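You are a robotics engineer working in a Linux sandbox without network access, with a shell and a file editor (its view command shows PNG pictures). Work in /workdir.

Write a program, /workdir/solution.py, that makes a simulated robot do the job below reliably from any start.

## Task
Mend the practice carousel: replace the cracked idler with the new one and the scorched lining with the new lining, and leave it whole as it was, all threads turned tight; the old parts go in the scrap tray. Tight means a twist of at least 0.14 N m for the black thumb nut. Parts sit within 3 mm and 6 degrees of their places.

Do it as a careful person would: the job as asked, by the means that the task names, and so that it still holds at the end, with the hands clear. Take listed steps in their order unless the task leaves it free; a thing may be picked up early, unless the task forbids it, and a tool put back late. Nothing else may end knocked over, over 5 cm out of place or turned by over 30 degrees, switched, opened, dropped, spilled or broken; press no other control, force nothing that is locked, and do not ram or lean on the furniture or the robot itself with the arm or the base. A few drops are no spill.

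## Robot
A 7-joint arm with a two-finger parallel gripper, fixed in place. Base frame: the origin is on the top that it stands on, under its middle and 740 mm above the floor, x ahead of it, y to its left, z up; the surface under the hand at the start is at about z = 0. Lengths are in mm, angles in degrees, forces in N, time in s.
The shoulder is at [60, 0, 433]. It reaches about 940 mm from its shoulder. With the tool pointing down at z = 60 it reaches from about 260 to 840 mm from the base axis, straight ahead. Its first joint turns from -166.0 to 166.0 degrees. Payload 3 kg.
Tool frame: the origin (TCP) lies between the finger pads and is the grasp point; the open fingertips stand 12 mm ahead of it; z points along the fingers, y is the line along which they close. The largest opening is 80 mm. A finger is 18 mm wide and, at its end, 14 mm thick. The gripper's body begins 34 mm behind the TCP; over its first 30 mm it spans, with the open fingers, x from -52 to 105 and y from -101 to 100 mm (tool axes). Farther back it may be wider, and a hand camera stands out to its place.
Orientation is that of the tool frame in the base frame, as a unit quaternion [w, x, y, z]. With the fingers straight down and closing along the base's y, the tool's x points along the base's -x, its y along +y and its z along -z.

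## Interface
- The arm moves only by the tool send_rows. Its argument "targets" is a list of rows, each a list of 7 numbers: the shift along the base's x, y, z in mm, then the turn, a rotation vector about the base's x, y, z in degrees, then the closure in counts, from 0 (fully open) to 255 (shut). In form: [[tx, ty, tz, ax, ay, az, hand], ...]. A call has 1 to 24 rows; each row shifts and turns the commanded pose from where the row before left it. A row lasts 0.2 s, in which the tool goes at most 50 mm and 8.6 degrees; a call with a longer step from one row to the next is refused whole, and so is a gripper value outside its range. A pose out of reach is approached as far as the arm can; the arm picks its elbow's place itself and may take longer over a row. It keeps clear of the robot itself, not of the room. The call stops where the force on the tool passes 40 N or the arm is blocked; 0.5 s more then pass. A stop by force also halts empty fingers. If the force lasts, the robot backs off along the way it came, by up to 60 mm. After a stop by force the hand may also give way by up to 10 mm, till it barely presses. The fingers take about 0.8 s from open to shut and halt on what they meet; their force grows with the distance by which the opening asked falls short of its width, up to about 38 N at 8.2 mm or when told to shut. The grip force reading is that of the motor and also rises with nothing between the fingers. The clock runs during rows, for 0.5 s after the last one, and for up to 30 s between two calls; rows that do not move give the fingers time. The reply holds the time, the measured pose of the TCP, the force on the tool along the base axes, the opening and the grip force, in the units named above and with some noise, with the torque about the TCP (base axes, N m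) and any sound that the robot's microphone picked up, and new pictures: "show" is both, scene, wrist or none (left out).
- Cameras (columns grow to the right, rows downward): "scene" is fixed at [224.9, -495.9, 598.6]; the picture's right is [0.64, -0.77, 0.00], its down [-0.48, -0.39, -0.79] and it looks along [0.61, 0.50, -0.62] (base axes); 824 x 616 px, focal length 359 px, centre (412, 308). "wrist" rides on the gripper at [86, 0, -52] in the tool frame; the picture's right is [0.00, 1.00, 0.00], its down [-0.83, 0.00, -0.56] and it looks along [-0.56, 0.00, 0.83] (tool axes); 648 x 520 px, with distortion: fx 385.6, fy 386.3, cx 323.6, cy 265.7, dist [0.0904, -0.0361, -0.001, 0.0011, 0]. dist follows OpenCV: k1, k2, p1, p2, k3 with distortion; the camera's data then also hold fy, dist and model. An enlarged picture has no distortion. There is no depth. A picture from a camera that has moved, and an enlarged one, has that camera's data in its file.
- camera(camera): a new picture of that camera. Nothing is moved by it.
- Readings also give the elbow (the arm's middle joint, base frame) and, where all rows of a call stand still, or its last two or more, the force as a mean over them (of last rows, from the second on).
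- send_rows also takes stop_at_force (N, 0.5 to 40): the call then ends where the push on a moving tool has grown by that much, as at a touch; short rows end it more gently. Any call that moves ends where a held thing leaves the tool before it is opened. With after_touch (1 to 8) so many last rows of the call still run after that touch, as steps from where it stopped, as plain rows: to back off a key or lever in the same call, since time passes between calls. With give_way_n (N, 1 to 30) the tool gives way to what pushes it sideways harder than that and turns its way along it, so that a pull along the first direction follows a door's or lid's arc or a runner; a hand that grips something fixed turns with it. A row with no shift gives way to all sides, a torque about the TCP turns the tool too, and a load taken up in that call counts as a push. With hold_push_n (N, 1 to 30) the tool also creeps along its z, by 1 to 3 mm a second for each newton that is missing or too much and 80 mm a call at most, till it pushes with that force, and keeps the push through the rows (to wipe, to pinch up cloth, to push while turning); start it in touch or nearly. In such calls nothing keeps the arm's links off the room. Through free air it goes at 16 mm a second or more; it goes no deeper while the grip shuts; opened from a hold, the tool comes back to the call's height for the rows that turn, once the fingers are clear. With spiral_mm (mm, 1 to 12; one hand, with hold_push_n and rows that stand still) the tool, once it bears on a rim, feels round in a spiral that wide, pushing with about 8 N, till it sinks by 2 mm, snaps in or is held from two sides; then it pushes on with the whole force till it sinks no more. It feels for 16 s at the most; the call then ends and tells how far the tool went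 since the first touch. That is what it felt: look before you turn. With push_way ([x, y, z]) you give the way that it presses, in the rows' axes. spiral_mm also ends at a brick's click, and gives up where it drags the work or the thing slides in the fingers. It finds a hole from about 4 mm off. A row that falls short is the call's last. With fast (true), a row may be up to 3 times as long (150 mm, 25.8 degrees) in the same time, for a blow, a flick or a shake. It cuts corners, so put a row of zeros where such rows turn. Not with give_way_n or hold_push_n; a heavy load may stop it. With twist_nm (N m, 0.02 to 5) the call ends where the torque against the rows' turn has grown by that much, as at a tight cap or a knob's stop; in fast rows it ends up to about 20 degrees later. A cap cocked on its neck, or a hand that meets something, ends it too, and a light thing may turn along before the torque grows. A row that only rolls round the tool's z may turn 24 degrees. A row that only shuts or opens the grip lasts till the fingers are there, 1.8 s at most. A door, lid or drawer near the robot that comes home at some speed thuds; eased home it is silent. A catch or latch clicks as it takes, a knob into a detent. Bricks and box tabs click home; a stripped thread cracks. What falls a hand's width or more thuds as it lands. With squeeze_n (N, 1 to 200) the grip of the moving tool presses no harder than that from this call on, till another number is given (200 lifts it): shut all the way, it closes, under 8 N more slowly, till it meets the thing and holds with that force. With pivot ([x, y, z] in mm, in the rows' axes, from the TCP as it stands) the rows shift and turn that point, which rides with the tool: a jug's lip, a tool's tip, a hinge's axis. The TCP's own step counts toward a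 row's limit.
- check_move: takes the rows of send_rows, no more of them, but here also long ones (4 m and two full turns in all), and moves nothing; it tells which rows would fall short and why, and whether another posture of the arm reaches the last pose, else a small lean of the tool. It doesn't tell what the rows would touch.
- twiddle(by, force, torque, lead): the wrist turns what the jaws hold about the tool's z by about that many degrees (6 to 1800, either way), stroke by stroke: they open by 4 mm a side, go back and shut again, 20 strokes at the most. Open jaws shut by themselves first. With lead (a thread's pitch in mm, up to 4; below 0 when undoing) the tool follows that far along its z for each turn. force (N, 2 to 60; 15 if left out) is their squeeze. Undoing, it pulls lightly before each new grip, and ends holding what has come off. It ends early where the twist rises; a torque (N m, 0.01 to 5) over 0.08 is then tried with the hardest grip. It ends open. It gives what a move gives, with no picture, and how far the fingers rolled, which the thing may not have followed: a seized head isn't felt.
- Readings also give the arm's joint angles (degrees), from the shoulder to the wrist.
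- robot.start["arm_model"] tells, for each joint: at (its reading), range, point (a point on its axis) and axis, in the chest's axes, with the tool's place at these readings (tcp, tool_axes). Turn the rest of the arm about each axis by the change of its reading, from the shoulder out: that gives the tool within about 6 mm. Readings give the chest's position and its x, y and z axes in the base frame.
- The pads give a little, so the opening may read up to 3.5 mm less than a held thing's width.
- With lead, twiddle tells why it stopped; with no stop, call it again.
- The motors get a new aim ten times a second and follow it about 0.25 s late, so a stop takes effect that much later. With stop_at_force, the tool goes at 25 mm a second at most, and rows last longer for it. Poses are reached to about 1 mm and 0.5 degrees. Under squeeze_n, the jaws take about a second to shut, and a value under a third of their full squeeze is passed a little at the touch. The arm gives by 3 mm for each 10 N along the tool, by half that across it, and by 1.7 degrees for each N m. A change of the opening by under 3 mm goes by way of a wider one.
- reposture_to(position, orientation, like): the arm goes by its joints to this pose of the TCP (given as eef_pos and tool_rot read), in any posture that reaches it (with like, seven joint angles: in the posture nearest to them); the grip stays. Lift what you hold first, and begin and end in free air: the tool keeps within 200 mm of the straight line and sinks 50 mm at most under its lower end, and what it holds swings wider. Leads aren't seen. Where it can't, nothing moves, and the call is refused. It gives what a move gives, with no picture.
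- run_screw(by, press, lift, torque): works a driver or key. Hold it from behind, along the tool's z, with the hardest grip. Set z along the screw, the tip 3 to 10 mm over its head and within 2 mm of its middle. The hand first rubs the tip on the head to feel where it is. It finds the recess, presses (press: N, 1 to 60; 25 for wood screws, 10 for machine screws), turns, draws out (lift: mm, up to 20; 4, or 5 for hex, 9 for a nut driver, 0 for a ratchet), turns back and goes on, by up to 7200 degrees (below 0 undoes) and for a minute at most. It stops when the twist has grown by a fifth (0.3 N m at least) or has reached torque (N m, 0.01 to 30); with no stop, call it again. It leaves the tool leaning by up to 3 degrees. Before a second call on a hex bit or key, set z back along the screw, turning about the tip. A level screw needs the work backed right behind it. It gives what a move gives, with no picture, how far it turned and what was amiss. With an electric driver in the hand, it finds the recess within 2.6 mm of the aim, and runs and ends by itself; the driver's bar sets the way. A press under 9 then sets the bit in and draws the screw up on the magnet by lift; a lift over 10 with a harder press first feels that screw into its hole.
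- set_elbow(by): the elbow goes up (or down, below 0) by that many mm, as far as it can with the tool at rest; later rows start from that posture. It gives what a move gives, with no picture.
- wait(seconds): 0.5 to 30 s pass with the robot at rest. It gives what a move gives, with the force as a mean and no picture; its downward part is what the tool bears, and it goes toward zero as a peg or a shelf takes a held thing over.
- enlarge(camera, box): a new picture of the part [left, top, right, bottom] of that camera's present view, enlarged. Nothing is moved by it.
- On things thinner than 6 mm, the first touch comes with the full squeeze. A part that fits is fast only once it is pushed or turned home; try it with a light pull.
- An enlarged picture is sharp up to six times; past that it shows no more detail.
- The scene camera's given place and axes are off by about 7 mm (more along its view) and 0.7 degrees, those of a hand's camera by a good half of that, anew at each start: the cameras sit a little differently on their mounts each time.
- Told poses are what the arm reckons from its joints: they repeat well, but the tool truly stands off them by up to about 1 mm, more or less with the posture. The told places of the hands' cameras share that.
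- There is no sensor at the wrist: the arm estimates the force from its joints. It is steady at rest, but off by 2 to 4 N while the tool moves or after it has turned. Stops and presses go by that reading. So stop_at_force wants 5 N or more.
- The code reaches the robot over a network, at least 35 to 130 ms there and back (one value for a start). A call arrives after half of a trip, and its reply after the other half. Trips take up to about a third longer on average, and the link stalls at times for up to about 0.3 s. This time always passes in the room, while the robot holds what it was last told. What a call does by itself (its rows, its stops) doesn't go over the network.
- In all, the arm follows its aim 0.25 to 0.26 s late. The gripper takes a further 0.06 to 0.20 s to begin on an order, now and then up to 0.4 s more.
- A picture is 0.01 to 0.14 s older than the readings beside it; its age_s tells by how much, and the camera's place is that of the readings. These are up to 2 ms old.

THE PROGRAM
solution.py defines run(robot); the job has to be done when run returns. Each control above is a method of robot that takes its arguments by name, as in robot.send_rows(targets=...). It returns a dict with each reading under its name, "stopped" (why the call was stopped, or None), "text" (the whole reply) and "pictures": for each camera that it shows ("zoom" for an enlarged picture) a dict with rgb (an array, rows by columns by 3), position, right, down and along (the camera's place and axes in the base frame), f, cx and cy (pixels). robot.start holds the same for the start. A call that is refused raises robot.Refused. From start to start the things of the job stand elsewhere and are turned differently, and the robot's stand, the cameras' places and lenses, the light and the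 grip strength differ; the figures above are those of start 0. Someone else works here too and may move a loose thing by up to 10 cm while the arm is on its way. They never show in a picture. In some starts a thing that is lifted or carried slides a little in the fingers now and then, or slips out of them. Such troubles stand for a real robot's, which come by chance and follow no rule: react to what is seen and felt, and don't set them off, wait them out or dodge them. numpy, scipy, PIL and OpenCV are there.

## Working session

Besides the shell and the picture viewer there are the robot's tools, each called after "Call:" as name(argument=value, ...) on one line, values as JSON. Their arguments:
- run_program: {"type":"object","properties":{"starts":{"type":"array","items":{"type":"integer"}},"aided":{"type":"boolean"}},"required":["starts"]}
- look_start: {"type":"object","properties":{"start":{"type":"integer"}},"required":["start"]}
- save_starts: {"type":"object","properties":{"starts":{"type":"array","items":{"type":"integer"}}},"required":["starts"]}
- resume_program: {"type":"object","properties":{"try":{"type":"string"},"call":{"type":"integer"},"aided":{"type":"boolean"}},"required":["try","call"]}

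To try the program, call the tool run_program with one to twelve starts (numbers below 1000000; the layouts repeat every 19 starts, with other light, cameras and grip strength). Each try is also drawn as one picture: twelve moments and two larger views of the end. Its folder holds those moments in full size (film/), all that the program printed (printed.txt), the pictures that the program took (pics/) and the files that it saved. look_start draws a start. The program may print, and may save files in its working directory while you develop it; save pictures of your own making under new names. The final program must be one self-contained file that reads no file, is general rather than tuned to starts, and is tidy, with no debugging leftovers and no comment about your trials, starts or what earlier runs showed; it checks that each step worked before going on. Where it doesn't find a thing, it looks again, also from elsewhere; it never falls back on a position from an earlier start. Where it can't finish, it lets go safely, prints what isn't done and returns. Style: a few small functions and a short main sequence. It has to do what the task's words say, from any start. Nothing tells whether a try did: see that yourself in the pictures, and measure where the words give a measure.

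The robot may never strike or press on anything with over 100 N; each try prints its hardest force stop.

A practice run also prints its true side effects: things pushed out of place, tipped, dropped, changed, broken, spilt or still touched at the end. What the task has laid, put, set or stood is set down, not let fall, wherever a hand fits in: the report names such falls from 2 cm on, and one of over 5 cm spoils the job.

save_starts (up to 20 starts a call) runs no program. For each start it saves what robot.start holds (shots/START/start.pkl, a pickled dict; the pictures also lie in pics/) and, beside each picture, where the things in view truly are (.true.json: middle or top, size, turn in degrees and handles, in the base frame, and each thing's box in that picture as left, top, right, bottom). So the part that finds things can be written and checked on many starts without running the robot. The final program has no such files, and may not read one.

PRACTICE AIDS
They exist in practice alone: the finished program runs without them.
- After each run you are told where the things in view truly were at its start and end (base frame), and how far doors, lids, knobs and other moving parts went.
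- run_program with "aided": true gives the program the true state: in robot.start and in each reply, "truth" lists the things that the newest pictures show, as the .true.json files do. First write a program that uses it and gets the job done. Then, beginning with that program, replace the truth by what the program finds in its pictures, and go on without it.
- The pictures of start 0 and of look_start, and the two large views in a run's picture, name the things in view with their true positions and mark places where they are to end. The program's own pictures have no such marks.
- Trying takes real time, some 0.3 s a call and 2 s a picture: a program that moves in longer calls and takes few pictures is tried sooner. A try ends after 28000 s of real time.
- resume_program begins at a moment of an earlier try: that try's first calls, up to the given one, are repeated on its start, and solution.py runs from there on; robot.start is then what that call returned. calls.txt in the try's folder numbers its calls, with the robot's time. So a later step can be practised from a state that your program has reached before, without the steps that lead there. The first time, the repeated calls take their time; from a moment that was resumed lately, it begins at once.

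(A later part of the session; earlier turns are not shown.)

```bash
cd /workdir/dev && cat arm.py
```

```text
# ---------------------------------------------------------------- the arm

SHOULDER = np.array([60.0, 0.0, 433.0])
SHUT = 255
CARRY_HEIGHT = 148


class Setback(Exception):
    """A step didn't work; it may be tried again."""


class Unfinished(Exception):
    """The job can't go on."""


def attitude(yaw, axis=UP):
    """The tool's turn when it points down axis and its camera looks toward yaw."""
    return tipping(axis) * Rotation.from_euler("yz", [180, yaw], degrees=True)


def outward(point):
    return bearing(point - SHOULDER)


def wrist_yaw(yaw, point):
    """The nearest yaw that the wrist can take over point."""
    return np.clip(wrap(yaw, outward(point) + 45), outward(point) - 100, outward(point) + 190)


def within_reach(point):
    """The nearest point over which the upright tool can hover."""
    return at(SHOULDER + np.clip(apart(point, SHOULDER), 260, 740) * heading(outward(point)), point[2])


def reaching(point):
    """The most upright axis with which the tool gets to point."""
    for lean in range(0, 37, 3):
        axis = leaning(-lean, outward(point))
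        if np.linalg.norm(point + 210 * axis - 88 * leaning(90 - lean, outward(point)) - SHOULDER) < 705:
            break
    return axis


def hand_points(opening):
    """Points on the fingers, the palm, the camera and the wrist, in the tool's frame."""
    fingers = [(x, side * (opening / 2 + y), z) for side in (-1, 1) for x in (-9, 0, 9)
               for y, z in ((0, 12), (7, 12), (14, 12), (20, -14), (27, -24))]
    palm = [(x, y, -34) for x in (-23, -8, 8, 23) for y in range(-102, 103, 12)]
    camera = [(x, y, -45) for x in (-52, -38, 70, 85, 100) for y in (-18, 0, 18)]
    wrist = [60 * heading(toward) + z * UP for toward in range(0, 360, 45) for z in (-100, -160, -220, -280)]
    return np.array(fingers + palm + camera + wrist)


class Arm:
    """The robot, moved by absolute poses.

    aim, yaw and axis are the commanded pose; load is the part in the fingers and hold its pose in the tool's frame.
    """

    def __init__(self, robot):
        self.robot, self.closure, self.load, self.hold = robot, 0, None, None
        self.mount, self.gain = np.zeros(6), np.ones(3)
        self.read(robot.start)

    def read(self, reply, aim=None):
        self.reply, self.pos, self.width = reply, np.array(reply["eef_pos"], float), reply["width"]
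        self.turn = Rotation.from_quat(np.roll(reply["tool_rot"], -1))
        axis = self.turn.apply(-UP)
        yaw = bearing((tipping(axis).inv() * self.turn).apply([-1, 0, 0]))
        yaw = wrap(yaw, outward(self.pos) - reply["joint angles"][6])
        self.aim, self.yaw, self.axis = aim or (self.pos, yaw, axis)
        if self.load and (self.width < 4 or "left the tool" in (reply["stopped"] or "")):
            part, self.load = self.load, None
            raise Setback(f"the {part.name} slipped out of the fingers")
        return reply

    def rows_to(self, pos, yaw, axis, step):
        count = int(max(np.linalg.norm(pos - self.aim) / step, (abs(yaw - self.yaw) + angle(axis, self.axis)) / 8)) + 1
        turns = [attitude(self.yaw + s * (yaw - self.yaw), unit(self.axis + s * (axis - self.axis)))
                 for s in np.linspace(0, 1, count + 1)]
        return [[*((pos - self.aim) / count).tolist(), *(b * a.inv()).as_rotvec(degrees=True).tolist(), self.closure]
                for a, b in zip(turns, turns[1:])]

    def send(self, pos, yaw=None, axis=None, step=30, **options):
        """Goes straight toward a pose, by step a row; tells whether nothing stopped it."""
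        aim = pos, self.yaw if yaw is None else yaw, self.axis if axis is None else axis
        rows = self.rows_to(*aim, step)
        for first in range(0, len(rows), 24):
            reply = self.robot.send_rows(targets=rows[first:first + 24], **options)
            if reply["stopped"] or "out of reach" in reply["text"]:
                self.read(reply)
                return False
        self.read(reply, aim)
        return True

    def rest(self):
        """Lets the tool come to a standstill."""
        for _ in range(3):
            before = self.pos
            self.send(self.aim)
            if np.linalg.norm(self.pos - before) < 0.3:
                break

    def move(self, pos, yaw=None, axis=None, step=30, within=3.0):
        """Goes to a pose through free air; warily where it sinks among the things on the table."""
        sinking = pos[2] < min(self.aim[2], CARRY_HEIGHT) - 1
        if not self.send(pos, yaw, axis, **(dict(step=5, stop_at_force=12) if sinking else dict(step=step))):
            raise Setback(f"the arm didn't get to {np.round(pos)}: {self.reply['stopped'] or 'out of reach'}")
        for _ in range(4):
            if np.linalg.norm(self.pos - pos) > within:
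                self.rest()
            if np.linalg.norm(self.pos - pos) > within:
                self.aim = pos + 0.8 * (self.pos - pos)
                self.send(pos)

    def lower(self, pos):
        """Goes slowly toward pos, till it gets there or touches something."""
        self.send(pos, step=2, stop_at_force=6)

    def rise(self):
        if self.pos[2] < CARRY_HEIGHT - 3:
            self.move(at(self.aim, CARRY_HEIGHT), step=15)

    def travel(self, pos, yaw, axis=UP):
        """Goes up, across above everything on the table, and down to a pose."""
        self.rise()
        if abs(self.reply["joint angles"][2]) > 75:
            self.unwind(outward(pos))
        self.move(at(pos, max(pos[2], CARRY_HEIGHT)), yaw, axis)
        if pos[2] < CARRY_HEIGHT:
            self.move(pos)

    def open(self, width):
        self.load, self.closure = None, int(SHUT * (1 - min(width, 80) / 80))
        self.rest()

    def grip(self, part):
        self.closure = SHUT
        self.send(self.aim, squeeze_n=200)
        self.rest()
        if not -4.5 < self.width - 2 * part.radius < 3:
            self.open(max(self.width, 2 * part.radius) + 10)
            raise Setback(f"the fingers didn't close round the {part.name}")
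        self.load = part

    def unwind(self, toward):
        """Takes the plain elbow-up posture, high over the table."""
        self.send(at(self.aim, 380))
        self.read(self.robot.reposture_to(position=at(SHOULDER + 560 * heading(toward), 380).tolist(),
                                          orientation=np.roll(attitude(toward).as_quat(), 1).tolist(),
                                          like=[float(toward), 8, 0, 115, 0, 57, 0]))

    def look(self):
        """A picture from the wrist, without the rows in which the fingers show."""
        self.rest()
        picture = self.robot.camera(camera="wrist")["pictures"]["wrist"]
        return View(picture, self.mount, int(0.7 * len(picture["rgb"])), self.gain)

    def zoom(self, view, point, reach):
        """The present view, enlarged round point."""
        size = np.array(view.picture["rgb"].shape[1::-1])
        half = size * np.clip(1.2 * reach * view.scale(point) / size[1], 1 / 10, 1 / 2)
        middle = np.clip(view.project(point), half, size - half)
        box = np.concatenate([middle - half, middle + half]).astype(int).tolist()
        return View(self.robot.enlarge(camera="wrist", box=box)["pictures"]["zoom"], self.mount, gain=self.gain)
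```

```bash
cd /workdir/dev && cat job.py
```

```text
# ---------------------------------------------------------------- the bench

CELL = 4
STATIONS = (20, -25, 65, -70)
FLOORS = (0, 18, 36, 65, 81)
LEANS = (-30, 50)


class Bench:
    """What is known of the table: where each thing was last seen, and where the table is bare."""

    def __init__(self, arm):
        self.arm, self.poses, self.pins, self.close_view = arm, {}, {}, None
        self.spindle = self.places = self.room = self.margin = None

    def look_round(self, point, heights):
        """Four pictures from over point, a quarter turn apart."""
        views = []
        for turn, z in zip((-90, 0, 90, 180), heights * 2):
            self.arm.travel(at(point, z), outward(point) + turn)
            views.append(self.arm.look())
        return views

    def survey(self, toward):
        self.arm.unwind(toward)
        return self.look_round(self.arm.pos, (380, 380))

    def candidates(self, views, thing, floors=(0,)):
        """Where in these pictures a thing may be, on any of these floors; the likeliest first."""
        found = sightings(views, thing, lambda view: [at(view.ground(), z + thing.height / 2) for z in floors],
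                          views[0].eye[2], self.on_table)
        return [pose for i, pose in enumerate(found)
                if pose.score > FAINT and all(apart(pose.centre, other.centre) > 40 for other in found[:i])]

    def find_disc(self):
        """Looks over the table till the disc shows by its outline; gives its pose and the pictures."""
        views = self.survey(STATIONS[0])
        for toward in STATIONS[1:]:
            views += self.survey(toward)
            for disc in self.candidates(views, replace(DISC, colour=None, tumble=0), (73,)):
                if disc.score > SURE:
                    return disc, views
        raise Unfinished("the carousel is nowhere to be seen")

    def explore(self):
        """Finds the carousel, sets the camera true on it, and notes what lies round it."""
        arm, (disc, views) = self.arm, self.find_disc()
        arm.gain = arm.gain * white_balance(views, disc)
        arm.unwind(outward(disc.centre))
        arm.move(at(disc.centre, 300), outward(disc.centre) - 90)
        near = self.look_round(disc.centre, (210, 160))
        arm.mount, self.spindle = calibrate(near, disc.centre)
        views = [View(view.picture, arm.mount, len(view.rgb), arm.gain) for view in views]
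        self.pins = dict.fromkeys((NUT, DISC, OLD_LINING, NEW_LINING), self.spindle)
        self.poses = {part: Pose(at(self.spindle, SEAT[part])) for part in (SPINDLE, WHEEL, OLD_LINING, DISC, NUT)}
        self.note(TRAY, self.candidates(views, TRAY))
        self.chart(views + near)
        self.poses[CAP] = Pose(at(self.spindle + IDLER_OFFSET * self.poses[BASE].way, SEAT[CAP]))
        self.note(NEW_IDLER, self.candidates(views, NEW_IDLER, (0, 18)))
        self.note(NEW_LINING, self.candidates(views, NEW_LINING, (0, 18)))
        if NEW_LINING in self.poses:
            self.note(BOARD, sightings(views, BOARD, lambda _: [at(self.poses[NEW_LINING].centre, 3)], 60))
        return True

    def note(self, thing, poses):
        if poses and poses[0].score > SURE:
            self.poses[thing] = poses[0]

    def chart(self, views):
        """Maps how far each cell is from anything but bare table (room) and from where the table ends (margin)."""
        maps = [view.flatten(self.spindle, UP, 700, CELL) for view in views]
        self.places = maps[0][1]
        away = apart(self.places, self.spindle)
        wood = np.median(np.concatenate([rgb[seen & (abs(away - 200) < 60)] for rgb, _, seen, _ in maps]), axis=0)
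        bare = np.any([seen & (likeness(rgb, wood) > 0.5) & ((tone(rgb) - tone(wood)) @ [1, 0, -1] > -0.2)
                       for rgb, _, seen, _ in maps], axis=0)
        bases = [Pose(self.spindle, way=heading(outward(self.spindle) + turn)) for turn in range(-90, 90, 3)]
        self.poses[BASE] = min(bases, key=lambda base: bare[BASE.outside(base, self.places) < 0].sum())
        other = np.any([seen for _, _, seen, _ in maps], axis=0) & ~bare & (self.clearance(self.places) > 20)
        other = cv2.morphologyEx(other.astype(np.float32), cv2.MORPH_OPEN, np.ones((19, 19), np.uint8))
        beyond = np.any([self.lookup(other, self.spindle + share * (self.places - self.spindle)) > 0.5
                         for share in np.linspace(0.2, 1, 20)], axis=0)

        def depth(mask):
            return CELL * cv2.distanceTransform(mask.astype(np.uint8), cv2.DIST_L2, 5)

        self.room, self.margin = depth(cv2.medianBlur(bare.astype(np.uint8), 3)), depth(~beyond) - depth(beyond)

    def lookup(self, chart, points):
        return sample(chart, (points - self.places[0, 0])[..., :2] / CELL)

    def on_table(self, points):
        return self.margin is None or self.lookup(self.margin, points) > -10

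    def clearance(self, points, but=()):
        return np.min([thing.outside(pose, points) for thing, pose in self.poses.items() if thing not in but], axis=0)

    def heights(self, points, but):
        """How high things stand at these points. What bounds the table, like the card, is taken to rise steeply."""
        known = [thing.relief(pose, points) for thing, pose in self.poses.items() if thing is not but]
        return np.max(known + [20 - 2 * self.lookup(self.margin, points)], axis=0)

    def hover(self, point, height):
        """Brings the camera over point, on a side from which the carousel doesn't hide it."""
        yaw = outward(point) + 85 * (apart(point, SHOULDER) < 720)
        if 15 < apart(point, self.spindle) < 170:
            inward = bearing(self.spindle - point)
            yaw = wrist_yaw(inward + np.clip(wrap(yaw - inward), -85, 85), point)
        self.arm.travel(at(within_reach(point), height), yaw)

    def inspect(self, thing, guess):
        """Looks closely at where the thing is thought to be."""
        self.hover(guess.centre, 200 if thing.span > 50 else CARRY_HEIGHT)
        self.close_view = self.arm.look()
        pose = settle(self.close_view, thing, guess, 25)
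        if thing.span > 50 or pose.score < FAINT:
            return pose
        self.close_view = self.arm.zoom(self.close_view, pose.centre, thing.span + 12)
        return settle(self.close_view, thing, pose, 5)

    def guesses(self, thing, first):
        """Where to look for a thing: at the first guess, then as ever wider views suggest."""
        floors = (0,) if thing is TRAY else FLOORS
        yield first
        yield from self.candidates([self.arm.look()], thing, floors)[:1]
        yield from self.candidates(self.look_round(within_reach(first.centre), (260, 260)), thing, floors)[:2]
        for toward in STATIONS:
            yield from self.candidates(self.survey(toward), thing, floors)[:3]

    def find(self, thing):
        """The thing's pose. Away from where it was left it has to show clearly, or else better than anywhere else."""
        left, doubtful = self.poses.pop(thing, None), []
        for guess in self.guesses(thing, left or Pose(at(self.arm.pos, thing.height / 2))):
            pose = self.inspect(thing, guess)
            if pose.score > (SEEN if left and apart(pose.centre, left.centre) < 5 else SURE):
                break
            doubtful.append(pose)
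        else:
            pose = self.inspect(thing, likeliest(doubtful)[0])
        if pose.score < SEEN:
            raise Unfinished(f"the {thing.name} is nowhere to be seen")
        self.poses[thing] = pose
        return pose

    def check_hold(self, part):
        """Looks whether the part has slid along the fingers, and notes where it now sits."""
        arm, back = self.arm, self.arm.turn.inv()
        guess = Pose(arm.pos + arm.turn.apply(arm.hold.centre), arm.turn.apply(arm.hold.axis))
        view = arm.zoom(arm.look(), guess.centre, part.span + 10)
        pose = likeliest(fit([view], part, replace(guess, centre=guess.centre + slide * UP), UNTURNED)
                         for slide in range(-10, 7, 2))[0]
        centre, ray = back.apply(pose.centre - arm.pos), back.apply(unit(pose.centre - view.eye))
        if pose.score > SEEN:
            arm.hold.centre = centre + ray * (arm.hold.centre[0] - centre[0]) / ray[0]
        return pose

    def free_spots(self, part):
        """Places for a part with their costs: the best are bare all round, near the carousel and in easy reach."""
        free = np.min([self.room, self.margin - (10 if part is DISC else 50), self.clearance(self.places)], axis=0)
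        cost = (np.maximum(part.span + 55 - free, 0) ** 2 / 60 + 0.03 * apart(self.places, self.spindle)
                + 0.2 * np.maximum(abs(apart(self.places, SHOULDER) - 520) - 130, 0) - 0.03 * self.margin.clip(0, 200))
        spots, cost = self.places[::4, ::4].reshape(-1, 3), cost[::4, ::4].ravel()
        return [(spots[i], cost[i]) for i in np.argsort(cost)[:60]]

    def roomiest(self, part, grasps):
        """Of these grasps, the one that costs least and keeps the hand farthest from other things."""
        hand = hand_points(2 * part.radius + 12)

        def trouble(grasp):
            points = grasp.centre + part.grip * grasp.axis + attitude(grasp.yaw, grasp.axis).apply(hand)
            return grasp.cost + 2 * np.exp(np.minimum(self.heights(points, part) - points[:, 2], 15) / 5).sum()

        return min(grasps, key=trouble)

    def pin_yaw(self, part):
        """The tool's yaw at a part's pin: the fingers close across the base, clear of the other pin."""
        return wrist_yaw(bearing(self.poses[BASE].way), self.pins[part])

    def is_mounted(self, part, pose):
        return (part in self.pins and apart(pose.centre, self.pins[part]) < 4 and angle(pose.axis, UP) < 15
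                and -5 < pose.centre[2] - SEAT[part] < (9 if part is NUT else 3))

    def is_parked(self, part, pose):
        return pose.centre[2] < 25 and self.clearance(pose.centre, [part]) > part.span

    def is_scrapped(self, part, pose):
        return pose.centre[2] < 28 and TRAY.outside(self.find(TRAY), pose.centre) < -8


# ---------------------------------------------------------------- the steps

Grasp = namedtuple("Grasp", "centre yaw axis cost", defaults=(UP, 0))


def pitch(axis):
    """How far an axis, given in the tool's frame, leans toward the camera."""
    return wrap(np.degrees(np.arctan2(axis[0], -axis[2])), 45)


def grasps(pose, cost=0, pace=5):
    """Ways to hold a part. Those cost least that close square across it and let the hand set it upright."""
    toward, distance, reach = outward(pose.centre), apart(pose.centre, SHOULDER), reaching(pose.centre)
    cost = cost + (max(distance - 760, 0) / 12) ** 2
    for swing in range(-100, 191, pace):
        may_lean = abs(swing) >= 70 and angle(pose.axis, UP) > 60 and distance < 660
        for axis in [reach, leaning(LEANS[0], toward + swing)] if may_lean else [reach]:
            held = attitude(toward + swing, axis).inv().apply(pose.axis)
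            askew = 200 * max(abs(held[1]) - 0.04, 0) + 0.3 * abs(pitch(held) - np.clip(pitch(held), *LEANS))
            yield Grasp(pose.centre, toward + swing, axis, cost + askew + 0.02 * abs(swing))


def twiddle(arm, until, **options):
    """Turns the nut until the robot stops for that reason; tells whether it did."""
    for _ in range(6):
        if until in (arm.read(arm.robot.twiddle(force=40, **options))["stopped"] or ""):
            return True
    return False


def straddle(bench, part, pose):
    """Brings the open fingers round a part, after a last look at it."""
    arm, mounted = bench.arm, bench.is_mounted(part, pose)
    _, yaw, axis, _ = Grasp(pose.centre, bench.pin_yaw(part)) if mounted else bench.roomiest(part, grasps(pose))
    arm.open(2 * part.radius + 12)
    arm.travel(pose.centre + (part.grip + 60) * axis, yaw, axis)
    view = arm.zoom(arm.look(), pose.centre, part.span + 10)
    ray = unit(pose.centre - bench.close_view.eye)
    pose = likeliest(fit([bench.close_view, view], part, replace(pose, centre=pose.centre + depth * ray))
                     for depth in range(-8, 9, 2))[0]
    pose = straightened([bench.close_view, view], part, pose, UP)
    if evidence(view, part, pose) < FAINT:
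        raise Setback(f"the {part.name} is no longer where it was")
    bench.poses[part] = pose
    arm.move(pose.centre + (part.height / 2 + 22) * axis, within=0.6)
    arm.lower(pose.centre + part.grip * axis)
    if arm.reply["stopped"]:
        arm.move(arm.pos + axis)
    if (arm.pos - pose.centre) @ axis > part.height / 2 + 9:
        raise Setback(f"something keeps the fingers from the {part.name}")
    return pose


def pick(bench, part, pose):
    arm = bench.arm
    pose = straddle(bench, part, pose)
    if part is CAP and CAP not in bench.pins:
        bench.pins.update(dict.fromkeys((CAP, OLD_IDLER, NEW_IDLER), pose.centre))
        bench.poses[OLD_IDLER] = Pose(at(pose.centre, SEAT[OLD_IDLER]))
        bench.poses[BASE].way = heading(bearing(pose.centre - bench.spindle))
    arm.hold = Pose(arm.turn.inv().apply(pose.centre - arm.pos), arm.turn.inv().apply(pose.axis))
    if part is NUT and bench.is_mounted(NUT, pose) and not twiddle(arm, "come off", by=-1800, lead=-1.0):
        raise Setback("the thumb nut didn't come off")
    arm.grip(part)
    del bench.poses[part]
    arm.move(arm.aim + (50 if bench.is_mounted(part, pose) else 20) * UP, step=5)


def set_down(bench, part, options):
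    """Lowers the held part at the roomiest of these grasps till it touches, and lets go."""
    arm, (centre, yaw, axis, _) = bench.arm, bench.roomiest(part, options)
    offset, lie = attitude(yaw, axis).apply([arm.hold.centre, arm.hold.axis])
    pos = centre - offset + (part.rest(lie) - part.height / 2) * UP
    arm.travel(pos + 24 * UP, yaw, axis)
    arm.lower(pos - 10 * UP)
    if arm.pos[2] > pos[2] + 16:
        bench.room = np.minimum(bench.room, apart(bench.places, centre))
        raise Setback(f"something is in the way of the {part.name}")
    bench.poses[part] = Pose(centre)
    arm.open(2 * part.radius + 10)


def park(bench, part):
    """Stands the held part on bare table, leaning the hand to right it if it is held askew."""
    lean = np.clip(pitch(bench.arm.hold.axis), *LEANS)
    options = []
    for spot, cost in bench.free_spots(part):
        centre, toward = at(spot, part.height / 2), outward(spot)
        righting = Grasp(centre, toward + 180 * (lean < 0), leaning(abs(lean), toward), cost)
        options += [righting] if abs(lean) > 5 else grasps(Pose(centre), cost, 25)
    set_down(bench, part, options)


def scrap(bench, part):
    """Lays the held part in the tray: beside what is there or, if that is too far to reach, on top of it."""
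    tray, options = bench.find(TRAY), []
    grid = np.stack(np.meshgrid(np.arange(-54, 55, 9), np.arange(-30, 31, 10)), -1).reshape(-1, 2)
    spots = at(tray.centre, 4 + part.height / 2) + grid @ TRAY.axes(tray)
    for spot in spots[TRAY.outside(tray, spots) < -part.radius - 12]:
        gap = bench.clearance(spot, [TRAY])
        stacked = gap < part.radius + 4
        options += grasps(Pose(spot + stacked * OLD_LINING.height * UP), stacked * (gap + 45), 10)
    set_down(bench, part, options)


def feel_in(arm):
    """Feels round for the hole with the held part, and pushes it on."""
    arm.read(arm.robot.send_rows(targets=[[0] * 6 + [SHUT]] * 10, hold_push_n=8, spiral_mm=4))


def mount(bench, part):
    """Slips the held part down its pin to its seat; the nut only as far as its thread."""
    arm, seat = bench.arm, at(bench.pins[part], SEAT[part] + 6 * (part is NUT))
    if angle(arm.hold.axis, -UP) > 8:
        return park(bench, part)
    arm.travel(at(seat, CARRY_HEIGHT), bench.pin_yaw(part))
    bench.check_hold(part)
    if angle(arm.hold.axis, -UP) > 8 or abs(arm.hold.centre[0]) > 7:
        raise Setback(f"the {part.name} has shifted in the fingers")
    target = seat - arm.turn.apply(arm.hold.centre)
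    tip = 112 if apart(seat, bench.spindle) < 10 else 66
    arm.move(target + (tip + 12 + part.height / 2 - seat[2]) * UP, within=0.4)
    arm.lower(target - 3 * UP)
    for _ in range(2):
        if arm.pos[2] > target[2] + 2.5:
            feel_in(arm)
    if arm.pos[2] > target[2] + 2.5:
        raise Setback(f"the {part.name} didn't go down its pin")
    if part is CAP:
        arm.read(arm.robot.send_rows(targets=[[0] * 6 + [SHUT]] * 8, hold_push_n=22))
    bench.poses[part] = Pose(seat)
    arm.open(2 * part.radius + 10)


def bring(bench, part, put, is_there):
    """Looks whether a part is where it should be. If not, it moves it there with put, for the next look to judge."""
    pose = bench.find(part)
    if is_there(part, pose):
        return True
    pick(bench, part, pose)
    put(bench, part)
    return False


def tighten(bench):
    """Sets the nut on and runs it down its thread; tells whether it then bears a firm twist and sits low."""
    arm = bench.arm
    if not bring(bench, NUT, mount, bench.is_mounted):
        return False
    straddle(bench, NUT, bench.poses[NUT])
    if not twiddle(arm, "torque asked", by=1800, lead=1.0, torque=0.22):
        raise Setback("the thumb nut didn't draw tight")
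    arm.move(arm.pos, outward(arm.pos) + 45)
    arm.grip(NUT)
    held_fast = not arm.send(arm.aim, arm.yaw - 20, twist_nm=0.2)
    arm.open(2 * NUT.radius + 12)
    return held_fast and bench.find(NUT).centre[2] < SEAT[NUT] + 3


def persist(bench, step, *details):
    """Repeats a step until it has worked. What a setback leaves in the hand is first put down."""
    for _ in range(14):
        try:
            if bench.arm.load:
                park(bench, bench.arm.load)
            if step(bench, *details):
                return
        except (Setback, bench.arm.robot.Refused) as setback:
            print(f"Trying again: {setback}.")
    raise Unfinished("it failed too often")


def withdraw(arm):
    """Lowers what is still held onto whatever is under it, lets go, and takes the hand clear."""
    with suppress(Setback):
        if arm.load:
            arm.lower(at(arm.aim, 10))
    if arm.closure == SHUT:
        arm.open(arm.width + 10)
    arm.send(at(arm.aim, max(arm.aim[2], 250)), step=10)


def run(robot):
    bench = Bench(Arm(robot))
    aside, away, home = (park, bench.is_parked), (scrap, bench.is_scrapped), (mount, bench.is_mounted)
    steps = [("find the carousel", Bench.explore),
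             ("take off the thumb nut", bring, NUT, *aside),
             ("take off the disc", bring, DISC, *aside),
             ("scrap the scorched lining", bring, OLD_LINING, *away),
             ("take off the idler cap", bring, CAP, *aside),
             ("scrap the cracked idler", bring, OLD_IDLER, *away),
             ("fit the new idler", bring, NEW_IDLER, *home),
             ("fit the idler cap", bring, CAP, *home),
             ("fit the new lining", bring, NEW_LINING, *home),
             ("fit the disc", bring, DISC, *home),
             ("fit and tighten the thumb nut", tighten)]
    try:
        while steps:
            persist(bench, *steps[0][1:])
            del steps[0]
        print("The carousel is mended.")
    except Unfinished as trouble:
        print(f"Stopped, as {trouble}. Not done: {'; '.join(step[0] for step in steps)}.")
    finally:
        withdraw(bench.arm)
```

```bash
cd /workdir/dev && cat harness.py inject.py build.sh lg.sh tools.py shots.py drops.py ed.py
```

```text
# ======================= practice harness (not part of the final program)
import pickle, time, traceback, functools
np.set_printoptions(suppress=True, precision=1, linewidth=200, floatmode='fixed')
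_T = {}; _LOOKS = open('looks.bin', 'wb'); _LOG = open('log.txt', 'w'); _S = dict(t=0, n=0, pic=0, bench=None)
_NAMES = {'thumb nut': 'black thumb nut', 'disc': 'carousel disc'}
def _log(*a):
    _LOG.write(f"{_S['t']:6.1f} #{_S['n']} " + ' '.join(str(x) for x in a) + '\n'); _LOG.flush()
_print = print
def print(*a):
    _S['prints'] = _S.get('prints', 0) + 1
    if 'Trying' in a[0] and (_S['prints'] > 5 or _S.get('quiet')): return _log('PRINT', *a)
    _log('PRINT', *a); _print(f"[{_S['t']:.0f}s #{_S['n']}]", *(x.replace('Trying again: ', '')[:900 if 'Traceback' in x or 'File' in x else 90] for x in a))
def _ps(thing, p):
    if p is None: return 'None'
    t = _T.get(_NAMES.get(thing.name, thing.name))
    return f"{p.centre} tilt {angle(p.axis, UP):.1f} sc {p.score:.2f}" + (f" | err {p.centre - t['centre']} ttilt {t['tilt']}" if t else '')
class _Spy:
    def __init__(s, r): s._r = r; s.start = r.start; s.Refused = r.Refused
    def __getattr__(s, name):
        def call(**k):
            r = getattr(s._r, name)(**k); _S['n'] += 1; _S['t'] = r.get('t', _S['t'])
            for t in r.get('truth', []):
                if 'centre' in t: _T[t['name']] = t
            for cam, pic in r.get('pictures', {}).items():
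                a = _S['bench'].arm
                pickle.dump(dict(n=_S['n'], cam=cam, png=cv2.imencode('.jpg', pic['rgb'], [1, 97])[1], pic={k: v for k, v in pic.items() if k != 'rgb'}, mount=a.mount, gain=a.gain,
                                 now=r.get('truth', []), truth=dict(_T), load=a.load and a.load.name, spindle=_S['bench'].spindle), _LOOKS); _LOOKS.flush()
            text = r.get('text', '')
            heard = [l for l in text.split('\n') if 'heard' in l or 'out of reach' in l or 'rolled' in l]
            if r.get('stopped') or heard or 'spiral_mm' in k:
                _log('   ', name, np.array(r.get('eef_pos', 0)), 'w', r.get('width'), 'F', r.get('force'), (r.get('stopped') or '')[:230], [h[:150] for h in heard])
            return r
        return call
def _wrap(owner, name, after):
    f = owner[name] if isinstance(owner, dict) else getattr(owner, name)
    def g(*a, **k):
        t = time.process_time(); r = f(*a, **k); after(r, time.process_time() - t, *a); return r
    owner.__setitem__(name, g) if isinstance(owner, dict) else setattr(owner, name, g)
def _shot(tag, view, thing, pose):
    _S['pic'] += 1; name = f"d{_S['pic']:03d}_{_S['n']}_{tag}_{thing.name.replace(' ', '_')}"
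    pic = {k: v for k, v in view.picture.items() if k != 'rgb'}
    pickle.dump(dict(png=cv2.imencode('.jpg', view.picture['rgb'], [1, 97])[1], pic=pic, rows=int(view.size[1]), mount=_S['bench'].arm.mount, gain=_S['bench'].arm.gain, thing=thing.name, pose=vars(pose),
                     truth=dict(_T), pos=_S['bench'].arm.pos, turn=_S['bench'].arm.turn.as_matrix()), open(name + '.pkl', 'wb'))
_zoom = Arm.zoom
def _z(self, *a):
    _S['view'] = _zoom(self, *a); return _S['view']
Arm.zoom = _z
_wrap(Arm, 'look', lambda r, t, *a: _S.update(view=r))
_wrap(Bench, '__init__', lambda r, t, b, *a: _S.update(bench=b))
_wrap(Bench, 'inspect', lambda r, t, b, th, g: (_log('inspect', th.name, g.centre, '->', _ps(th, r), f'{t:.1f}s'), _shot('inspect', _S['view'], th, r or g)))
_wrap(Bench, 'candidates', lambda r, t, b, v, th, *a: _log('cands', th.name, [_ps(th, p) for p in r[:3]], f'{t:.1f}s'))
def _held(r, t, b, th):
    a = b.arm; _log('held', th.name, 'was', _S['hold'], 'now', a.hold.centre, 'seen', a.turn.inv().apply(r.centre - a.pos), _ps(th, r)); _shot('held', _S['view'], th, r)
_wrap(Bench, 'check_hold', _held)
def _explored(r, t, b):
    pickle.dump((b.places[0, 0], b.margin.astype(np.float16)), open('margin.bin', 'wb')); _log('explored', f'{t:.0f}s', b.arm.mount, np.round(b.arm.gain,2).tolist(), b.spindle, [(k.name, v.centre.round().tolist(), round(bearing(v.way)), round(float(v.score),2)) for k, v in list(b.poses.items())[5:]])
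    im = np.stack([np.clip(b.margin, 0, 127) * 2, np.clip(b.room, 0, 127) * 2, np.clip(b.heights(b.places, None), 0, 80) * 3], -1)
    cv2.imwrite('chart.png', im[::-1].astype(np.uint8))
_wrap(Bench, 'explore', _explored)
_wrap(Bench, 'roomiest', lambda r, t, b, th, *a: _log('roomiest', th.name, r[0], round(r[1]), round(angle(r[2], UP)), f'{r[3]:.1f} {t:.1f}s'))
_wrap(Arm, 'grip', lambda r, t, a, th: _S.update(hold=a.hold.centre) or _log('grip', th.name, a.pos, a.width, a.reply['finger_force'], np.round(a.reply['joint angles'])))
_wrap(globals(), 'straddle', lambda r, t, b, th, *a: (_log('straddle', th.name, _ps(th, r), 'tcp', b.arm.pos), _shot('straddle', _S['view'], th, r)))
for _n in ('park', 'scrap', 'mount'):
    _wrap(globals(), _n, functools.partial(lambda n, r, t, b, th: _log(n.upper(), th.name, b.arm.pos, 'hold', b.arm.hold.centre), _n))
_run = run
def run(robot):
    try:
        (_main if '_main' in globals() else _run)(_Spy(robot))
    except Exception:
        _log(traceback.format_exc()); _print('CRASH', traceback.format_exc()[-100:])

# practice only: lets parts fall on the way, to exercise the recovery
_rng = np.random.default_rng()
_ODDS = {NUT: 0.6, CAP: 0.6, NEW_IDLER: 0.4, OLD_IDLER: 0.4, NEW_LINING: 0.4, OLD_LINING: 0.4, DISC: 0.25}
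_move = Arm.move; _drops = {}; _S['quiet'] = True
def _dropping(self, pos, yaw=None, axis=None, step=30, **k):
    if self.load and apart(pos, self.aim) > 80 and _S.get('armed') and _rng.random() < _ODDS[self.load]:
        rows = self.rows_to(pos, self.yaw if yaw is None else yaw, self.axis if axis is None else axis, step)[:18]
        n = int(_rng.integers(0, len(rows))); wide = int(255 * (1 - min(self.width + 25, 80) / 80))
        rows = rows[:n] + [r[:6] + [wide] for r in rows[n:n + 2]] + [[0] * 6 + [wide]] * 2 + [[0] * 6 + [255]] * 2
        _S['armed'] = False; _log('INJECT', self.load.name)
        self.read(self.robot.send_rows(targets=rows))
    if self.load and apart(pos, self.aim) > 80: _S['armed'] = False
    _move(self, pos, yaw, axis, step, **k)
Arm.move = _dropping
_persist = persist
def persist(*a):
    _S['armed'] = True; _persist(*a)
#!/bin/sh
# build.sh [extra files]: solution.py with the harness; build.sh final: without
cd /workdir/dev
if [ "$1" = final ]; then cat vis.py arm.py job.py > ../solution.py; else cat vis.py arm.py job.py harness.py "$@" > ../solution.py; fi
cat vis.py arm.py job.py > sol.py
python3 -c "import ast;ast.parse(open('/workdir/solution.py').read())"
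python3 names.py
#!/bin/sh
# compact log
sed -e 's/stopped in row [0-9]*: the force on the tool changed by as much as was asked[^[]*/TOUCH /; s/    send_rows/ rows/; s/  */ /g; s/\[ /[/g; s/ \[\]$//' /workdir/runs/$1/log.txt | cut -c1-${2:-190}
import json, numpy as np, cv2, sys, pickle, time, glob
sys.path.insert(0,'/workdir')
from PIL import Image
from mont import mont
np.set_printoptions(suppress=True,precision=2,linewidth=200)
def load(path):
    path=path.replace('.png','')
    d=json.load(open(path+'.json'))
    d={k:(np.array(v) if isinstance(v,list) else v) for k,v in d.items()}
    d['rgb']=np.array(Image.open(path+'.png').convert('RGB'))
    return d
def draw(view,pts,im=None,col=(0,255,0),gamma=0.7):
    if im is None: im=(255*(view.picture['rgb']/255.)**gamma).astype(np.uint8).copy()
    for u,v in view.project(pts):
        if abs(u)<5000 and abs(v)<5000: cv2.circle(im,(int(round(u*16)),int(round(v*16))),24,col,-1,cv2.LINE_AA,4)
    return im
def shot(f):
    import sol
    d=pickle.load(open(f,'rb')); pic=dict(d['pic']); pic['rgb']=cv2.imdecode(d['png'],1)
    d['view']=sol.View(pic,d['mount'],d['rows'],d.get('gain',1)); d['pose']=sol.Pose(**d['pose'])
    d['thing']=[t for t in vars(sol).values() if isinstance(t,(sol.Round,sol.Oblong)) and t.name==d['thing']][0]
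    d['true']=d['truth'].get({'thumb nut': 'black thumb nut', 'disc': 'carousel disc'}.get(d['thing'].name,d['thing'].name))
    return d
from tools import *
import sol
ims=[];L=[]
for f in sys.argv[3:]:
    d=shot(f); v=d['view']
    ims.append(draw(v,d['thing'].outline(d['pose'],v.eye)[0])); L.append(f.split('start')[-1][:-4]+' %.2f'%d['pose'].score)
mont(ims,'/workdir/v/a.png',int(sys.argv[1]),int(sys.argv[2]),L)
import sys,re,glob,collections
for r in sorted(glob.glob(f'../runs/{sys.argv[1]}*')):
    L=[re.sub(r'\s+',' ',l) for l in open(r+'/log.txt')]; print('==',r[8:],L[-1][:60])
    for i,l in enumerate(L):
        if 'slipped' in l:
            name=re.search('again: the (.*) slipped',l).group(1)
            pos=next((re.search(r'rows (\[[^\]]*\])',x).group(1) for x in L[i-1:i] if 'rows' in x),'')
            ins=[]
            for x in L[i+1:]:
                if 'inspect '+name in x: ins.append(x)
                elif 'roomiest' in x or 'inspect' in x or 'PRINT' in x: break
            print('  ',l.split()[1],'inj' if any('INJECT' in x for x in L[i-2:i]) else 'REAL',name,pos,len(ins),ins[-1].split('->')[1][:-6] if ins else '')
    print('    ',dict(collections.Counter(re.sub(r'\[.*\]','',l.split('again: ')[1])[:60] for l in L if 'Trying again' in l and 'slipped' not in l)))
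def edit(f,*pairs):
    s=open('/workdir/dev/'+f).read()
    for a,b in pairs:
        assert s.count(a)==1,(s.count(a),a)
        s=s.replace(a,b)
    open('/workdir/dev/'+f,'w').write(s)
def between(f,a,b,new):
    s=open('/workdir/dev/'+f).read(); i=s.index(a); j=s.index(b,i+1) if b else len(s)
    open('/workdir/dev/'+f,'w').write(s[:i]+new+s[j:])
```

```bash
cd /workdir/dev && ./build.sh final; ./lg.sh 024_start21 200 | grep -n -A14 'inspect new idler' | head -40; ./lg.sh 024_start21 400 | grep explored; ./lg.sh 017_start2 200 | grep -A6 'inspect new idler' | head -12
```

```text
unused: [] long: [] lines 995
50: 512.9 #219 inspect new idler [875.9 162.5 4.2] -> [873.2 161.8 7.3] tilt 0.2 sc 0.97 | err [1.2 -0.2 0.3] ttilt 0 1.2s
51- 512.9 #219 roomiest new idler [873.2 161.8 7.3] 171 36 68.3 0.0s
52- 533.3 #231 rows [861.7 159.5 22.5] w 48.0 F [-1.2, -0.4, 0.5] TOUCH
53- 534.1 #232 PRINT Trying again: something keeps the fingers from the new idler.
54: 544.0 #239 inspect new idler [872.8 161.6 7.7] -> [872.9 161.7 7.0] tilt 0.2 sc 0.97 | err [0.9 -0.3 0.0] ttilt 0 0.9s
55- 544.0 #239 roomiest new idler [872.9 161.7 7.0] 171 36 68.0 0.0s
56- 561.4 #248 rows [862.0 159.7 22.8] w 48.0 F [-0.5, 0.1, 1.4] TOUCH
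57- 562.2 #249 PRINT Trying again: something keeps the fingers from the new idler.
58: 572.2 #256 inspect new idler [872.8 161.6 7.2] -> [872.9 162.0 6.9] tilt 0.2 sc 0.97 | err [0.9 -0.0 -0.1] ttilt 0 0.9s
59- 572.2 #256 roomiest new idler [872.9 162.0 6.9] 171 36 68.0 0.0s
60- 592.6 #269 rows [862.5 159.4 22.6] w 48.0 F [-0.4, 0.5, 0.1] TOUCH
61- 593.4 #270 PRINT Trying again: something keeps the fingers from the new idler.
62: 603.6 #277 inspect new idler [872.8 161.9 7.1] -> [873.1 161.9 7.2] tilt 0.2 sc 0.97 | err [1.1 -0.1 0.2] ttilt 0 1.0s
63- 603.6 #277 roomiest new idler [873.1 161.9 7.2] 171 36 68.0 0.0s
64- 623.2 #289 rows [862.1 159.4 22.6] w 48.0 F [-1.4, -0.4, 0.2] TOUCH
65- 624.0 #290 PRINT Trying again: something keeps the fingers from the new idler.
66: 633.3 #296 inspect new idler [872.8 161.8 7.5] -> [873.2 161.8 7.0] tilt 0.2 sc 0.97 | err [1.2 -0.2 -0.0] ttilt 0 1.0s
67- 633.3 #296 roomiest new idler [873.2 161.8 7.0] 171 36 68.1 0.0s
68- 657.5 #314 rows [862.1 159.2 23.0] w 48.0 F [0.5, -0.4, 1.6] TOUCH
69- 658.3 #315 PRINT Trying again: something keeps the fingers from the new idler.
70: 668.3 #322 inspect new idler [872.7 161.7 7.4] -> [873.3 161.8 7.0] tilt 0.2 sc 0.97 | err [1.3 -0.2 -0.0] ttilt 0 0.9s
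71- 668.3 #322 roomiest new idler [873.3 161.8 7.0] 171 36 68.2 0.0s
72- 687.9 #334 rows [861.8 159.8 22.5] w 48.0 F [1.1, -1.0, 0.9] TOUCH
73- 688.6 #335 PRINT Trying again: something keeps the fingers from the new idler.
74: 698.6 #342 inspect new idler [872.7 161.6 7.6] -> [872.9 161.9 7.2] tilt 0.1 sc 0.97 | err [0.9 -0.1 0.2] ttilt 0 0.9s
75- 698.6 #342 roomiest new idler [872.9 161.9 7.2] 171 36 67.9 0.0s
76- 722.1 #359 rows [862.4 159.4 22.6] w 48.0 F [0.0, -0.9, 0.1] TOUCH
77- 722.9 #360 PRINT Trying again: something keeps the fingers from the new idler.
78: 732.9 #367 inspect new idler [873.0 161.9 7.2] -> [873.0 161.9 7.1] tilt 0.2 sc 0.97 | err [1.0 -0.1 0.1] ttilt 0 1.0s
79- 732.9 #367 roomiest new idler [873.0 161.9 7.1] 171 36 68.0 0.0s
80- 752.6 #379 rows [862.3 159.3 22.4] w 48.0 F [-1.3, 1.2, 1.1] TOUCH
81- 753.4 #380 PRINT Trying again: something keeps the fingers from the new idler.
82: 763.4 #387 inspect new idler [872.8 161.7 7.4] -> [873.0 161.7 6.9] tilt 0.2 sc 0.97 | err [1.0 -0.3 -0.1] ttilt 0 1.2s
83- 763.4 #387 roomiest new idler [873.0 161.7 6.9] 171 36 67.8 0.0s
84- 781.0 #396 rows [861.8 159.5 22.9] w 48.0 F [0.5, 1.4, 0.2] TOUCH
85- 781.8 #397 PRINT Trying again: something keeps the fingers from the new idler.
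86: 791.9 #404 inspect new idler [872.9 161.6 7.1] -> [873.0 161.7 6.9] tilt 0.2 sc 0.97 | err [1.0 -0.3 -0.1] ttilt 0 1.0s
87- 791.9 #404 roomiest new idler [873.0 161.7 6.9] 171 36 67.8 0.0s
88- 811.5 #416 rows [862.1 159.7 22.6] w 48.0 F [0.0, -0.5, 0.9] TOUCH
89- 812.3 #417 PRINT Trying again: something keeps the fingers from the new idler.
 65.1 #46 explored 33s [1.2 -2.8 3.2 -0.4 -0.2 -0.1] [0.95, 0.92, 0.92] [500.7 179.1 0.0] [('scrap tray', [771.0, 260.0, 15.0], 0, 0.96), ('base', [501.0, 179.0, 0.0], 1, 0.0), ('idler cap', [546.0, 180.0, 61.0], 0, 0.0), ('new idler', [876.0, 163.0, 4.0], 0, 0.9), ('new lining', [714.0, 83.0, -3.0], -2, 0.87), ('spares board', [741.0, 107.0, 3.0], 20, 0.88)]
 508.0 #220 inspect new idler [873.4 164.3 8.1] -> [873.0 162.3 6.8] tilt 0.2 sc 0.97 | err [1.0 0.3 -0.2] ttilt 0 0.9s
 508.0 #220 roomiest new idler [873.0 162.3 6.8] 186 42 0.0s
 527.4 #233 rows [864.8 160.2 17.2] w 47.9 F [0.0, 0.5, 1.7] TOUCH
 528.2 #234 straddle new idler [872.8 162.3 7.1] tilt 0.0 sc 0.97 | err [0.8 0.3 0.1] ttilt 0 tcp [863.9 159.7 17.1]
 530.6 #236 grip new idler [863.9 159.5 17.1] 35.0 44.4 [-1.0 90.0 13.0 48.0 -62.0 2.0 -130.0]
 532.0 #237 roomiest new idler [304.9 248.1 7.0] 45 0 0.0s
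 544.7 #242 rows [310.0 252.8 36.4] w 34.3 F [-0.2, 0.4, -1.0] TOUCH
--
 583.4 #265 inspect new idler [304.9 248.1 7.0] -> [301.8 246.4 6.8] tilt 0.1 sc 0.97 | err [0.8 0.4 -0.2] ttilt 0 1.2s
 583.4 #265 roomiest new idler [301.8 246.4 6.8] 46 0 0.0s
 595.5 #273 straddle new idler [301.8 246.6 6.9] tilt 0.0 sc 0.96 | err [0.8 0.6 -0.1] ttilt 0 tcp [301.1 246.7 15.1]
 598.0 #275 grip new idler [301.1 247.0 15.0] 34.6 45.2 [48.0 42.0 -5.0 152.0 -13.0 -14.0 12.0]
```

```bash
cd /workdir/dev && python3 drops.py 024; ls ../runs | tail -30; df -h /workdir | tail -1
```

```text
== 024_start12  874.8 #451 send_rows [688.9 -48.2 125.3] w 26.6 F [-0.4, 0.
   #73 inj thumb nut [425.0 72.6 160.5] 3  [437.3 -19.8 3.4] tilt 16.8 sc 0.61 | err [-0.7 0.2 -4.6] ttilt 180
   #291 inj idler cap [503.6 166.6 148.3] 4  [429.6 15.3 18.6] tilt 86.0 sc 0.70 | err [-0.4 -1.7 9.6] ttilt 86
     {'something keeps the fingers from the idler cap. ': 1, "the fingers didn't close round the idler cap. ": 2, "the arm didn't get to : out of reach. ": 9}
== 024_start21  937.0 #500 PRINT Stopped, as it failed too often. Not done:
     {'something keeps the fingers from the new idler. ': 14}
== 024_start27  857.5 #508 PRINT Stopped, as it failed too often. Not done:
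   #69 inj thumb nut [462.9 174.7 156.9] 3  [474.6 80.2 2.8] tilt 15.9 sc 0.62 | err [ 0.6 1.2 -5.2] ttilt 180
   #155 inj scorched lining [631.5 332.9 183.9] 1  [601.2 324.4 3.9] tilt 0.5 sc 0.79 | err [-0.8 2.4 -0.1] ttilt 0
   #226 inj idler cap [484.7 256.4 147.7] 9  [505.2 262.5 76.6] tilt 1.6 sc 0.36 | err [ 95.2 522.5 803.6] ttilt 88
     {'the idler cap is no longer where it was. ': 13}
== 024_start28  561.3 #244 PRINT Stopped, as it failed too often. Not done:
   #67 inj thumb nut [444.2 252.3 158.9] 13  [ 41.4 -223.5 34.8] tilt 86.2 sc 0.11 | err [ 471.4 -256.5 758.8] ttilt 90
     {"the arm didn't get to : out of reach. ": 13}
== 024_start32 1887.3 #924 send_rows [493.6 176.2 76.0] w 17.1 F [1.2, 1.2,
   #69 inj thumb nut  2  [452.3 130.3 89.8] tilt 0.5 sc 0.70 | err [ 0.3 -1.7 0.8] ttilt 0
   #196 inj idler cap [509.4 40.7 147.8] 2  [520.9 82.1 7.4] tilt 1.1 sc 0.94 | err [-0.1 -0.9 0.4] ttilt 180
   #266 inj new idler [645.8 71.3 148.2] 2  [699.3 59.4 20.9] tilt 23.3 sc 0.97 | err [-0.7 -0.6 -0.1] ttilt 157
   #360 inj idler cap [509.8 122.5 147.9] 1  [510.6 117.9 36.9] tilt 6.8 sc 0.80 | err [-1.4 2.9 -6.1] ttilt 180
     {"the idler cap didn't go down its pin. ": 13}
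== 024_start38 1007.4 #495 PRINT The carousel is mended. 
   #67 inj thumb nut  2  [ 569.0 -124.4 89.7] tilt 0.1 sc 0.75 | err [-1.0 1.6 0.7] ttilt 0
   #187 inj idler cap [481.4 11.3 146.9] 1  [483.1 9.9 4.8] tilt 3.7 sc 0.95 | err [ 0.1 2.9 -2.2] ttilt 0
   #329 inj new lining [ 609.7 -207.7 147.8] 2  [ 601.7 -249.5 39.9] tilt 0.0 sc 0.96 | err [-0.3 1.5 -0.1] ttilt 0
     {}
== 024_start44 1350.3 #681 PRINT The carousel is mended. 
   #66 inj thumb nut  2  [421.2 206.4 88.2] tilt 0.9 sc 0.59 | err [ 0.2 2.4 -0.8] ttilt 0
   #117 inj disc  2  [608.1 43.1 21.3] tilt 5.2 sc 0.90 | err [1.1 1.1 0.3] ttilt 5
   #142 REAL disc  0 
   #198 inj scorched lining  1  [629.1 292.5 7.8] tilt 0.4 sc 0.85 | err [ 0.1 1.5 -0.2] ttilt 0
   #235 inj idler cap [517.5 205.1 148.4] 2  [ 393.2 -114.1 9.9] tilt 37.2 sc 0.55 | err [-0.8 0.9 0.9] ttilt 88
   #276 inj cracked idler  2  [445.8 231.1 46.1] tilt 0.4 sc 0.82 | err [0.8 1.1 0.1] ttilt 0
   #566 inj disc  2  [569.6 81.0 24.7] tilt 7.6 sc 0.89 | err [ 0.6 2.0 -0.3] ttilt 7
     {"the arm didn't get to : stopped in row 1: the held thing lef": 1}
== 024_start51 1443.6 #743 send_rows [496.6 177.5 76.5] w 17.1 F [-1.1, 1.6
   #69 inj thumb nut  2  [450.1 97.0 88.4] tilt 1.0 sc 0.74 | err [-0.9 1.0 0.4] ttilt 1
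   #188 inj idler cap [510.8 35.2 147.4] 1  [506.9 66.7 5.7] tilt 3.9 sc 0.95 | err [-1.1 1.7 -1.3] ttilt 0
   #218 inj cracked idler [718.0 260.5 199.3] 1  [723.0 259.5 17.9] tilt 25.8 sc 0.88 | err [-1.0 1.5 -0.1] ttilt 26
   #247 inj new idler [646.8 75.4 148.7] 2  [672.8 94.2 14.1] tilt 25.7 sc 0.96 | err [-1.2 1.2 0.1] ttilt 154
   #277 REAL new idler [673.3 94.1 136.5] 2  [649.2 145.7 7.0] tilt 0.1 sc 0.98 | err [-0.8 0.7 0.0] ttilt 0
   #341 inj idler cap  3  [405.3 347.4 7.2] tilt 1.0 sc 0.94 | err [-0.7 1.4 0.2] ttilt 180
     {'something keeps the fingers from the idler cap. ': 7, "the idler cap didn't go down its pin. ": 6}
== 024_start54 1114.5 #684 PRINT Stopped, as it failed too often. Not done:
   #66 inj thumb nut  2  [462.8 200.2 88.3] tilt 0.3 sc 0.77 | err [ 0.8 -0.8 -0.7] ttilt 0
   #150 inj scorched lining [658.5 338.7 189.2] 3  [622.2 326.2 24.2] tilt 55.5 sc 0.79 | err [ 1.2 -0.8 -0.8] ttilt 55
   #214 inj idler cap [247.0 347.1 147.5] 1  [274.6 338.5 8.5] tilt 0.8 sc 0.97 | err [ 1.6 -0.5 1.5] ttilt 0
   #239 inj cracked idler [697.8 359.2 199.9] 1  [669.1 346.3 10.8] tilt 0.1 sc 0.92 | err [ 1.1 -0.7 -0.2] ttilt 0
   #291 inj new idler  2  [581.9 333.3 7.1] tilt 0.0 sc 0.97 | err [ 0.9 -0.7 0.1] ttilt 0
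   #470 inj thumb nut [461.3 201.8 148.7] 1  [466.3 176.8 8.7] tilt 0.5 sc 0.65 | err [ 1.3 -1.2 0.7] ttilt 0
     {"the fingers didn't close round the new idler. ": 1, 'something keeps the fingers from the thumb nut. ': 5, "the arm didn't get to : stopped in row 8: the force on the t": 4, "the arm didn't get to : stopped in row 7: the force on the t": 4}
== 024_start9 1054.8 #563 PRINT Stopped, as it failed too often. Not done:
   #67 inj thumb nut  2  [490.8 264.4 88.8] tilt 1.6 sc 0.66 | err [ 0.8 0.4 -0.2] ttilt 0
   #217 inj cracked idler [702.4 308.9 189.2] 1  [701.7 306.3 7.5] tilt 0.2 sc 0.87 | err [0.7 0.3 0.5] ttilt 0
   #287 inj new idler  12  [675.9 170.1 10.6] tilt 65.8 sc 0.45 | err [ 2.9 -5.9 -5.4] ttilt 33
     {'the new idler is no longer where it was. ': 13}
018_start17
018_start18
018_start3
018_start5
018_start9
021_start15
022_start0
022_start1
022_start12
022_start13
022_start14
022_start16
022_start17
022_start18
022_start27
022_start3
022_start5
022_start9
023_start0
023_start1
024_start12
024_start21
024_start27
024_start28
024_start32
024_start38
024_start44
024_start51
024_start54
024_start9
/dev/vda        252G  4.3G   77G   6% /
```

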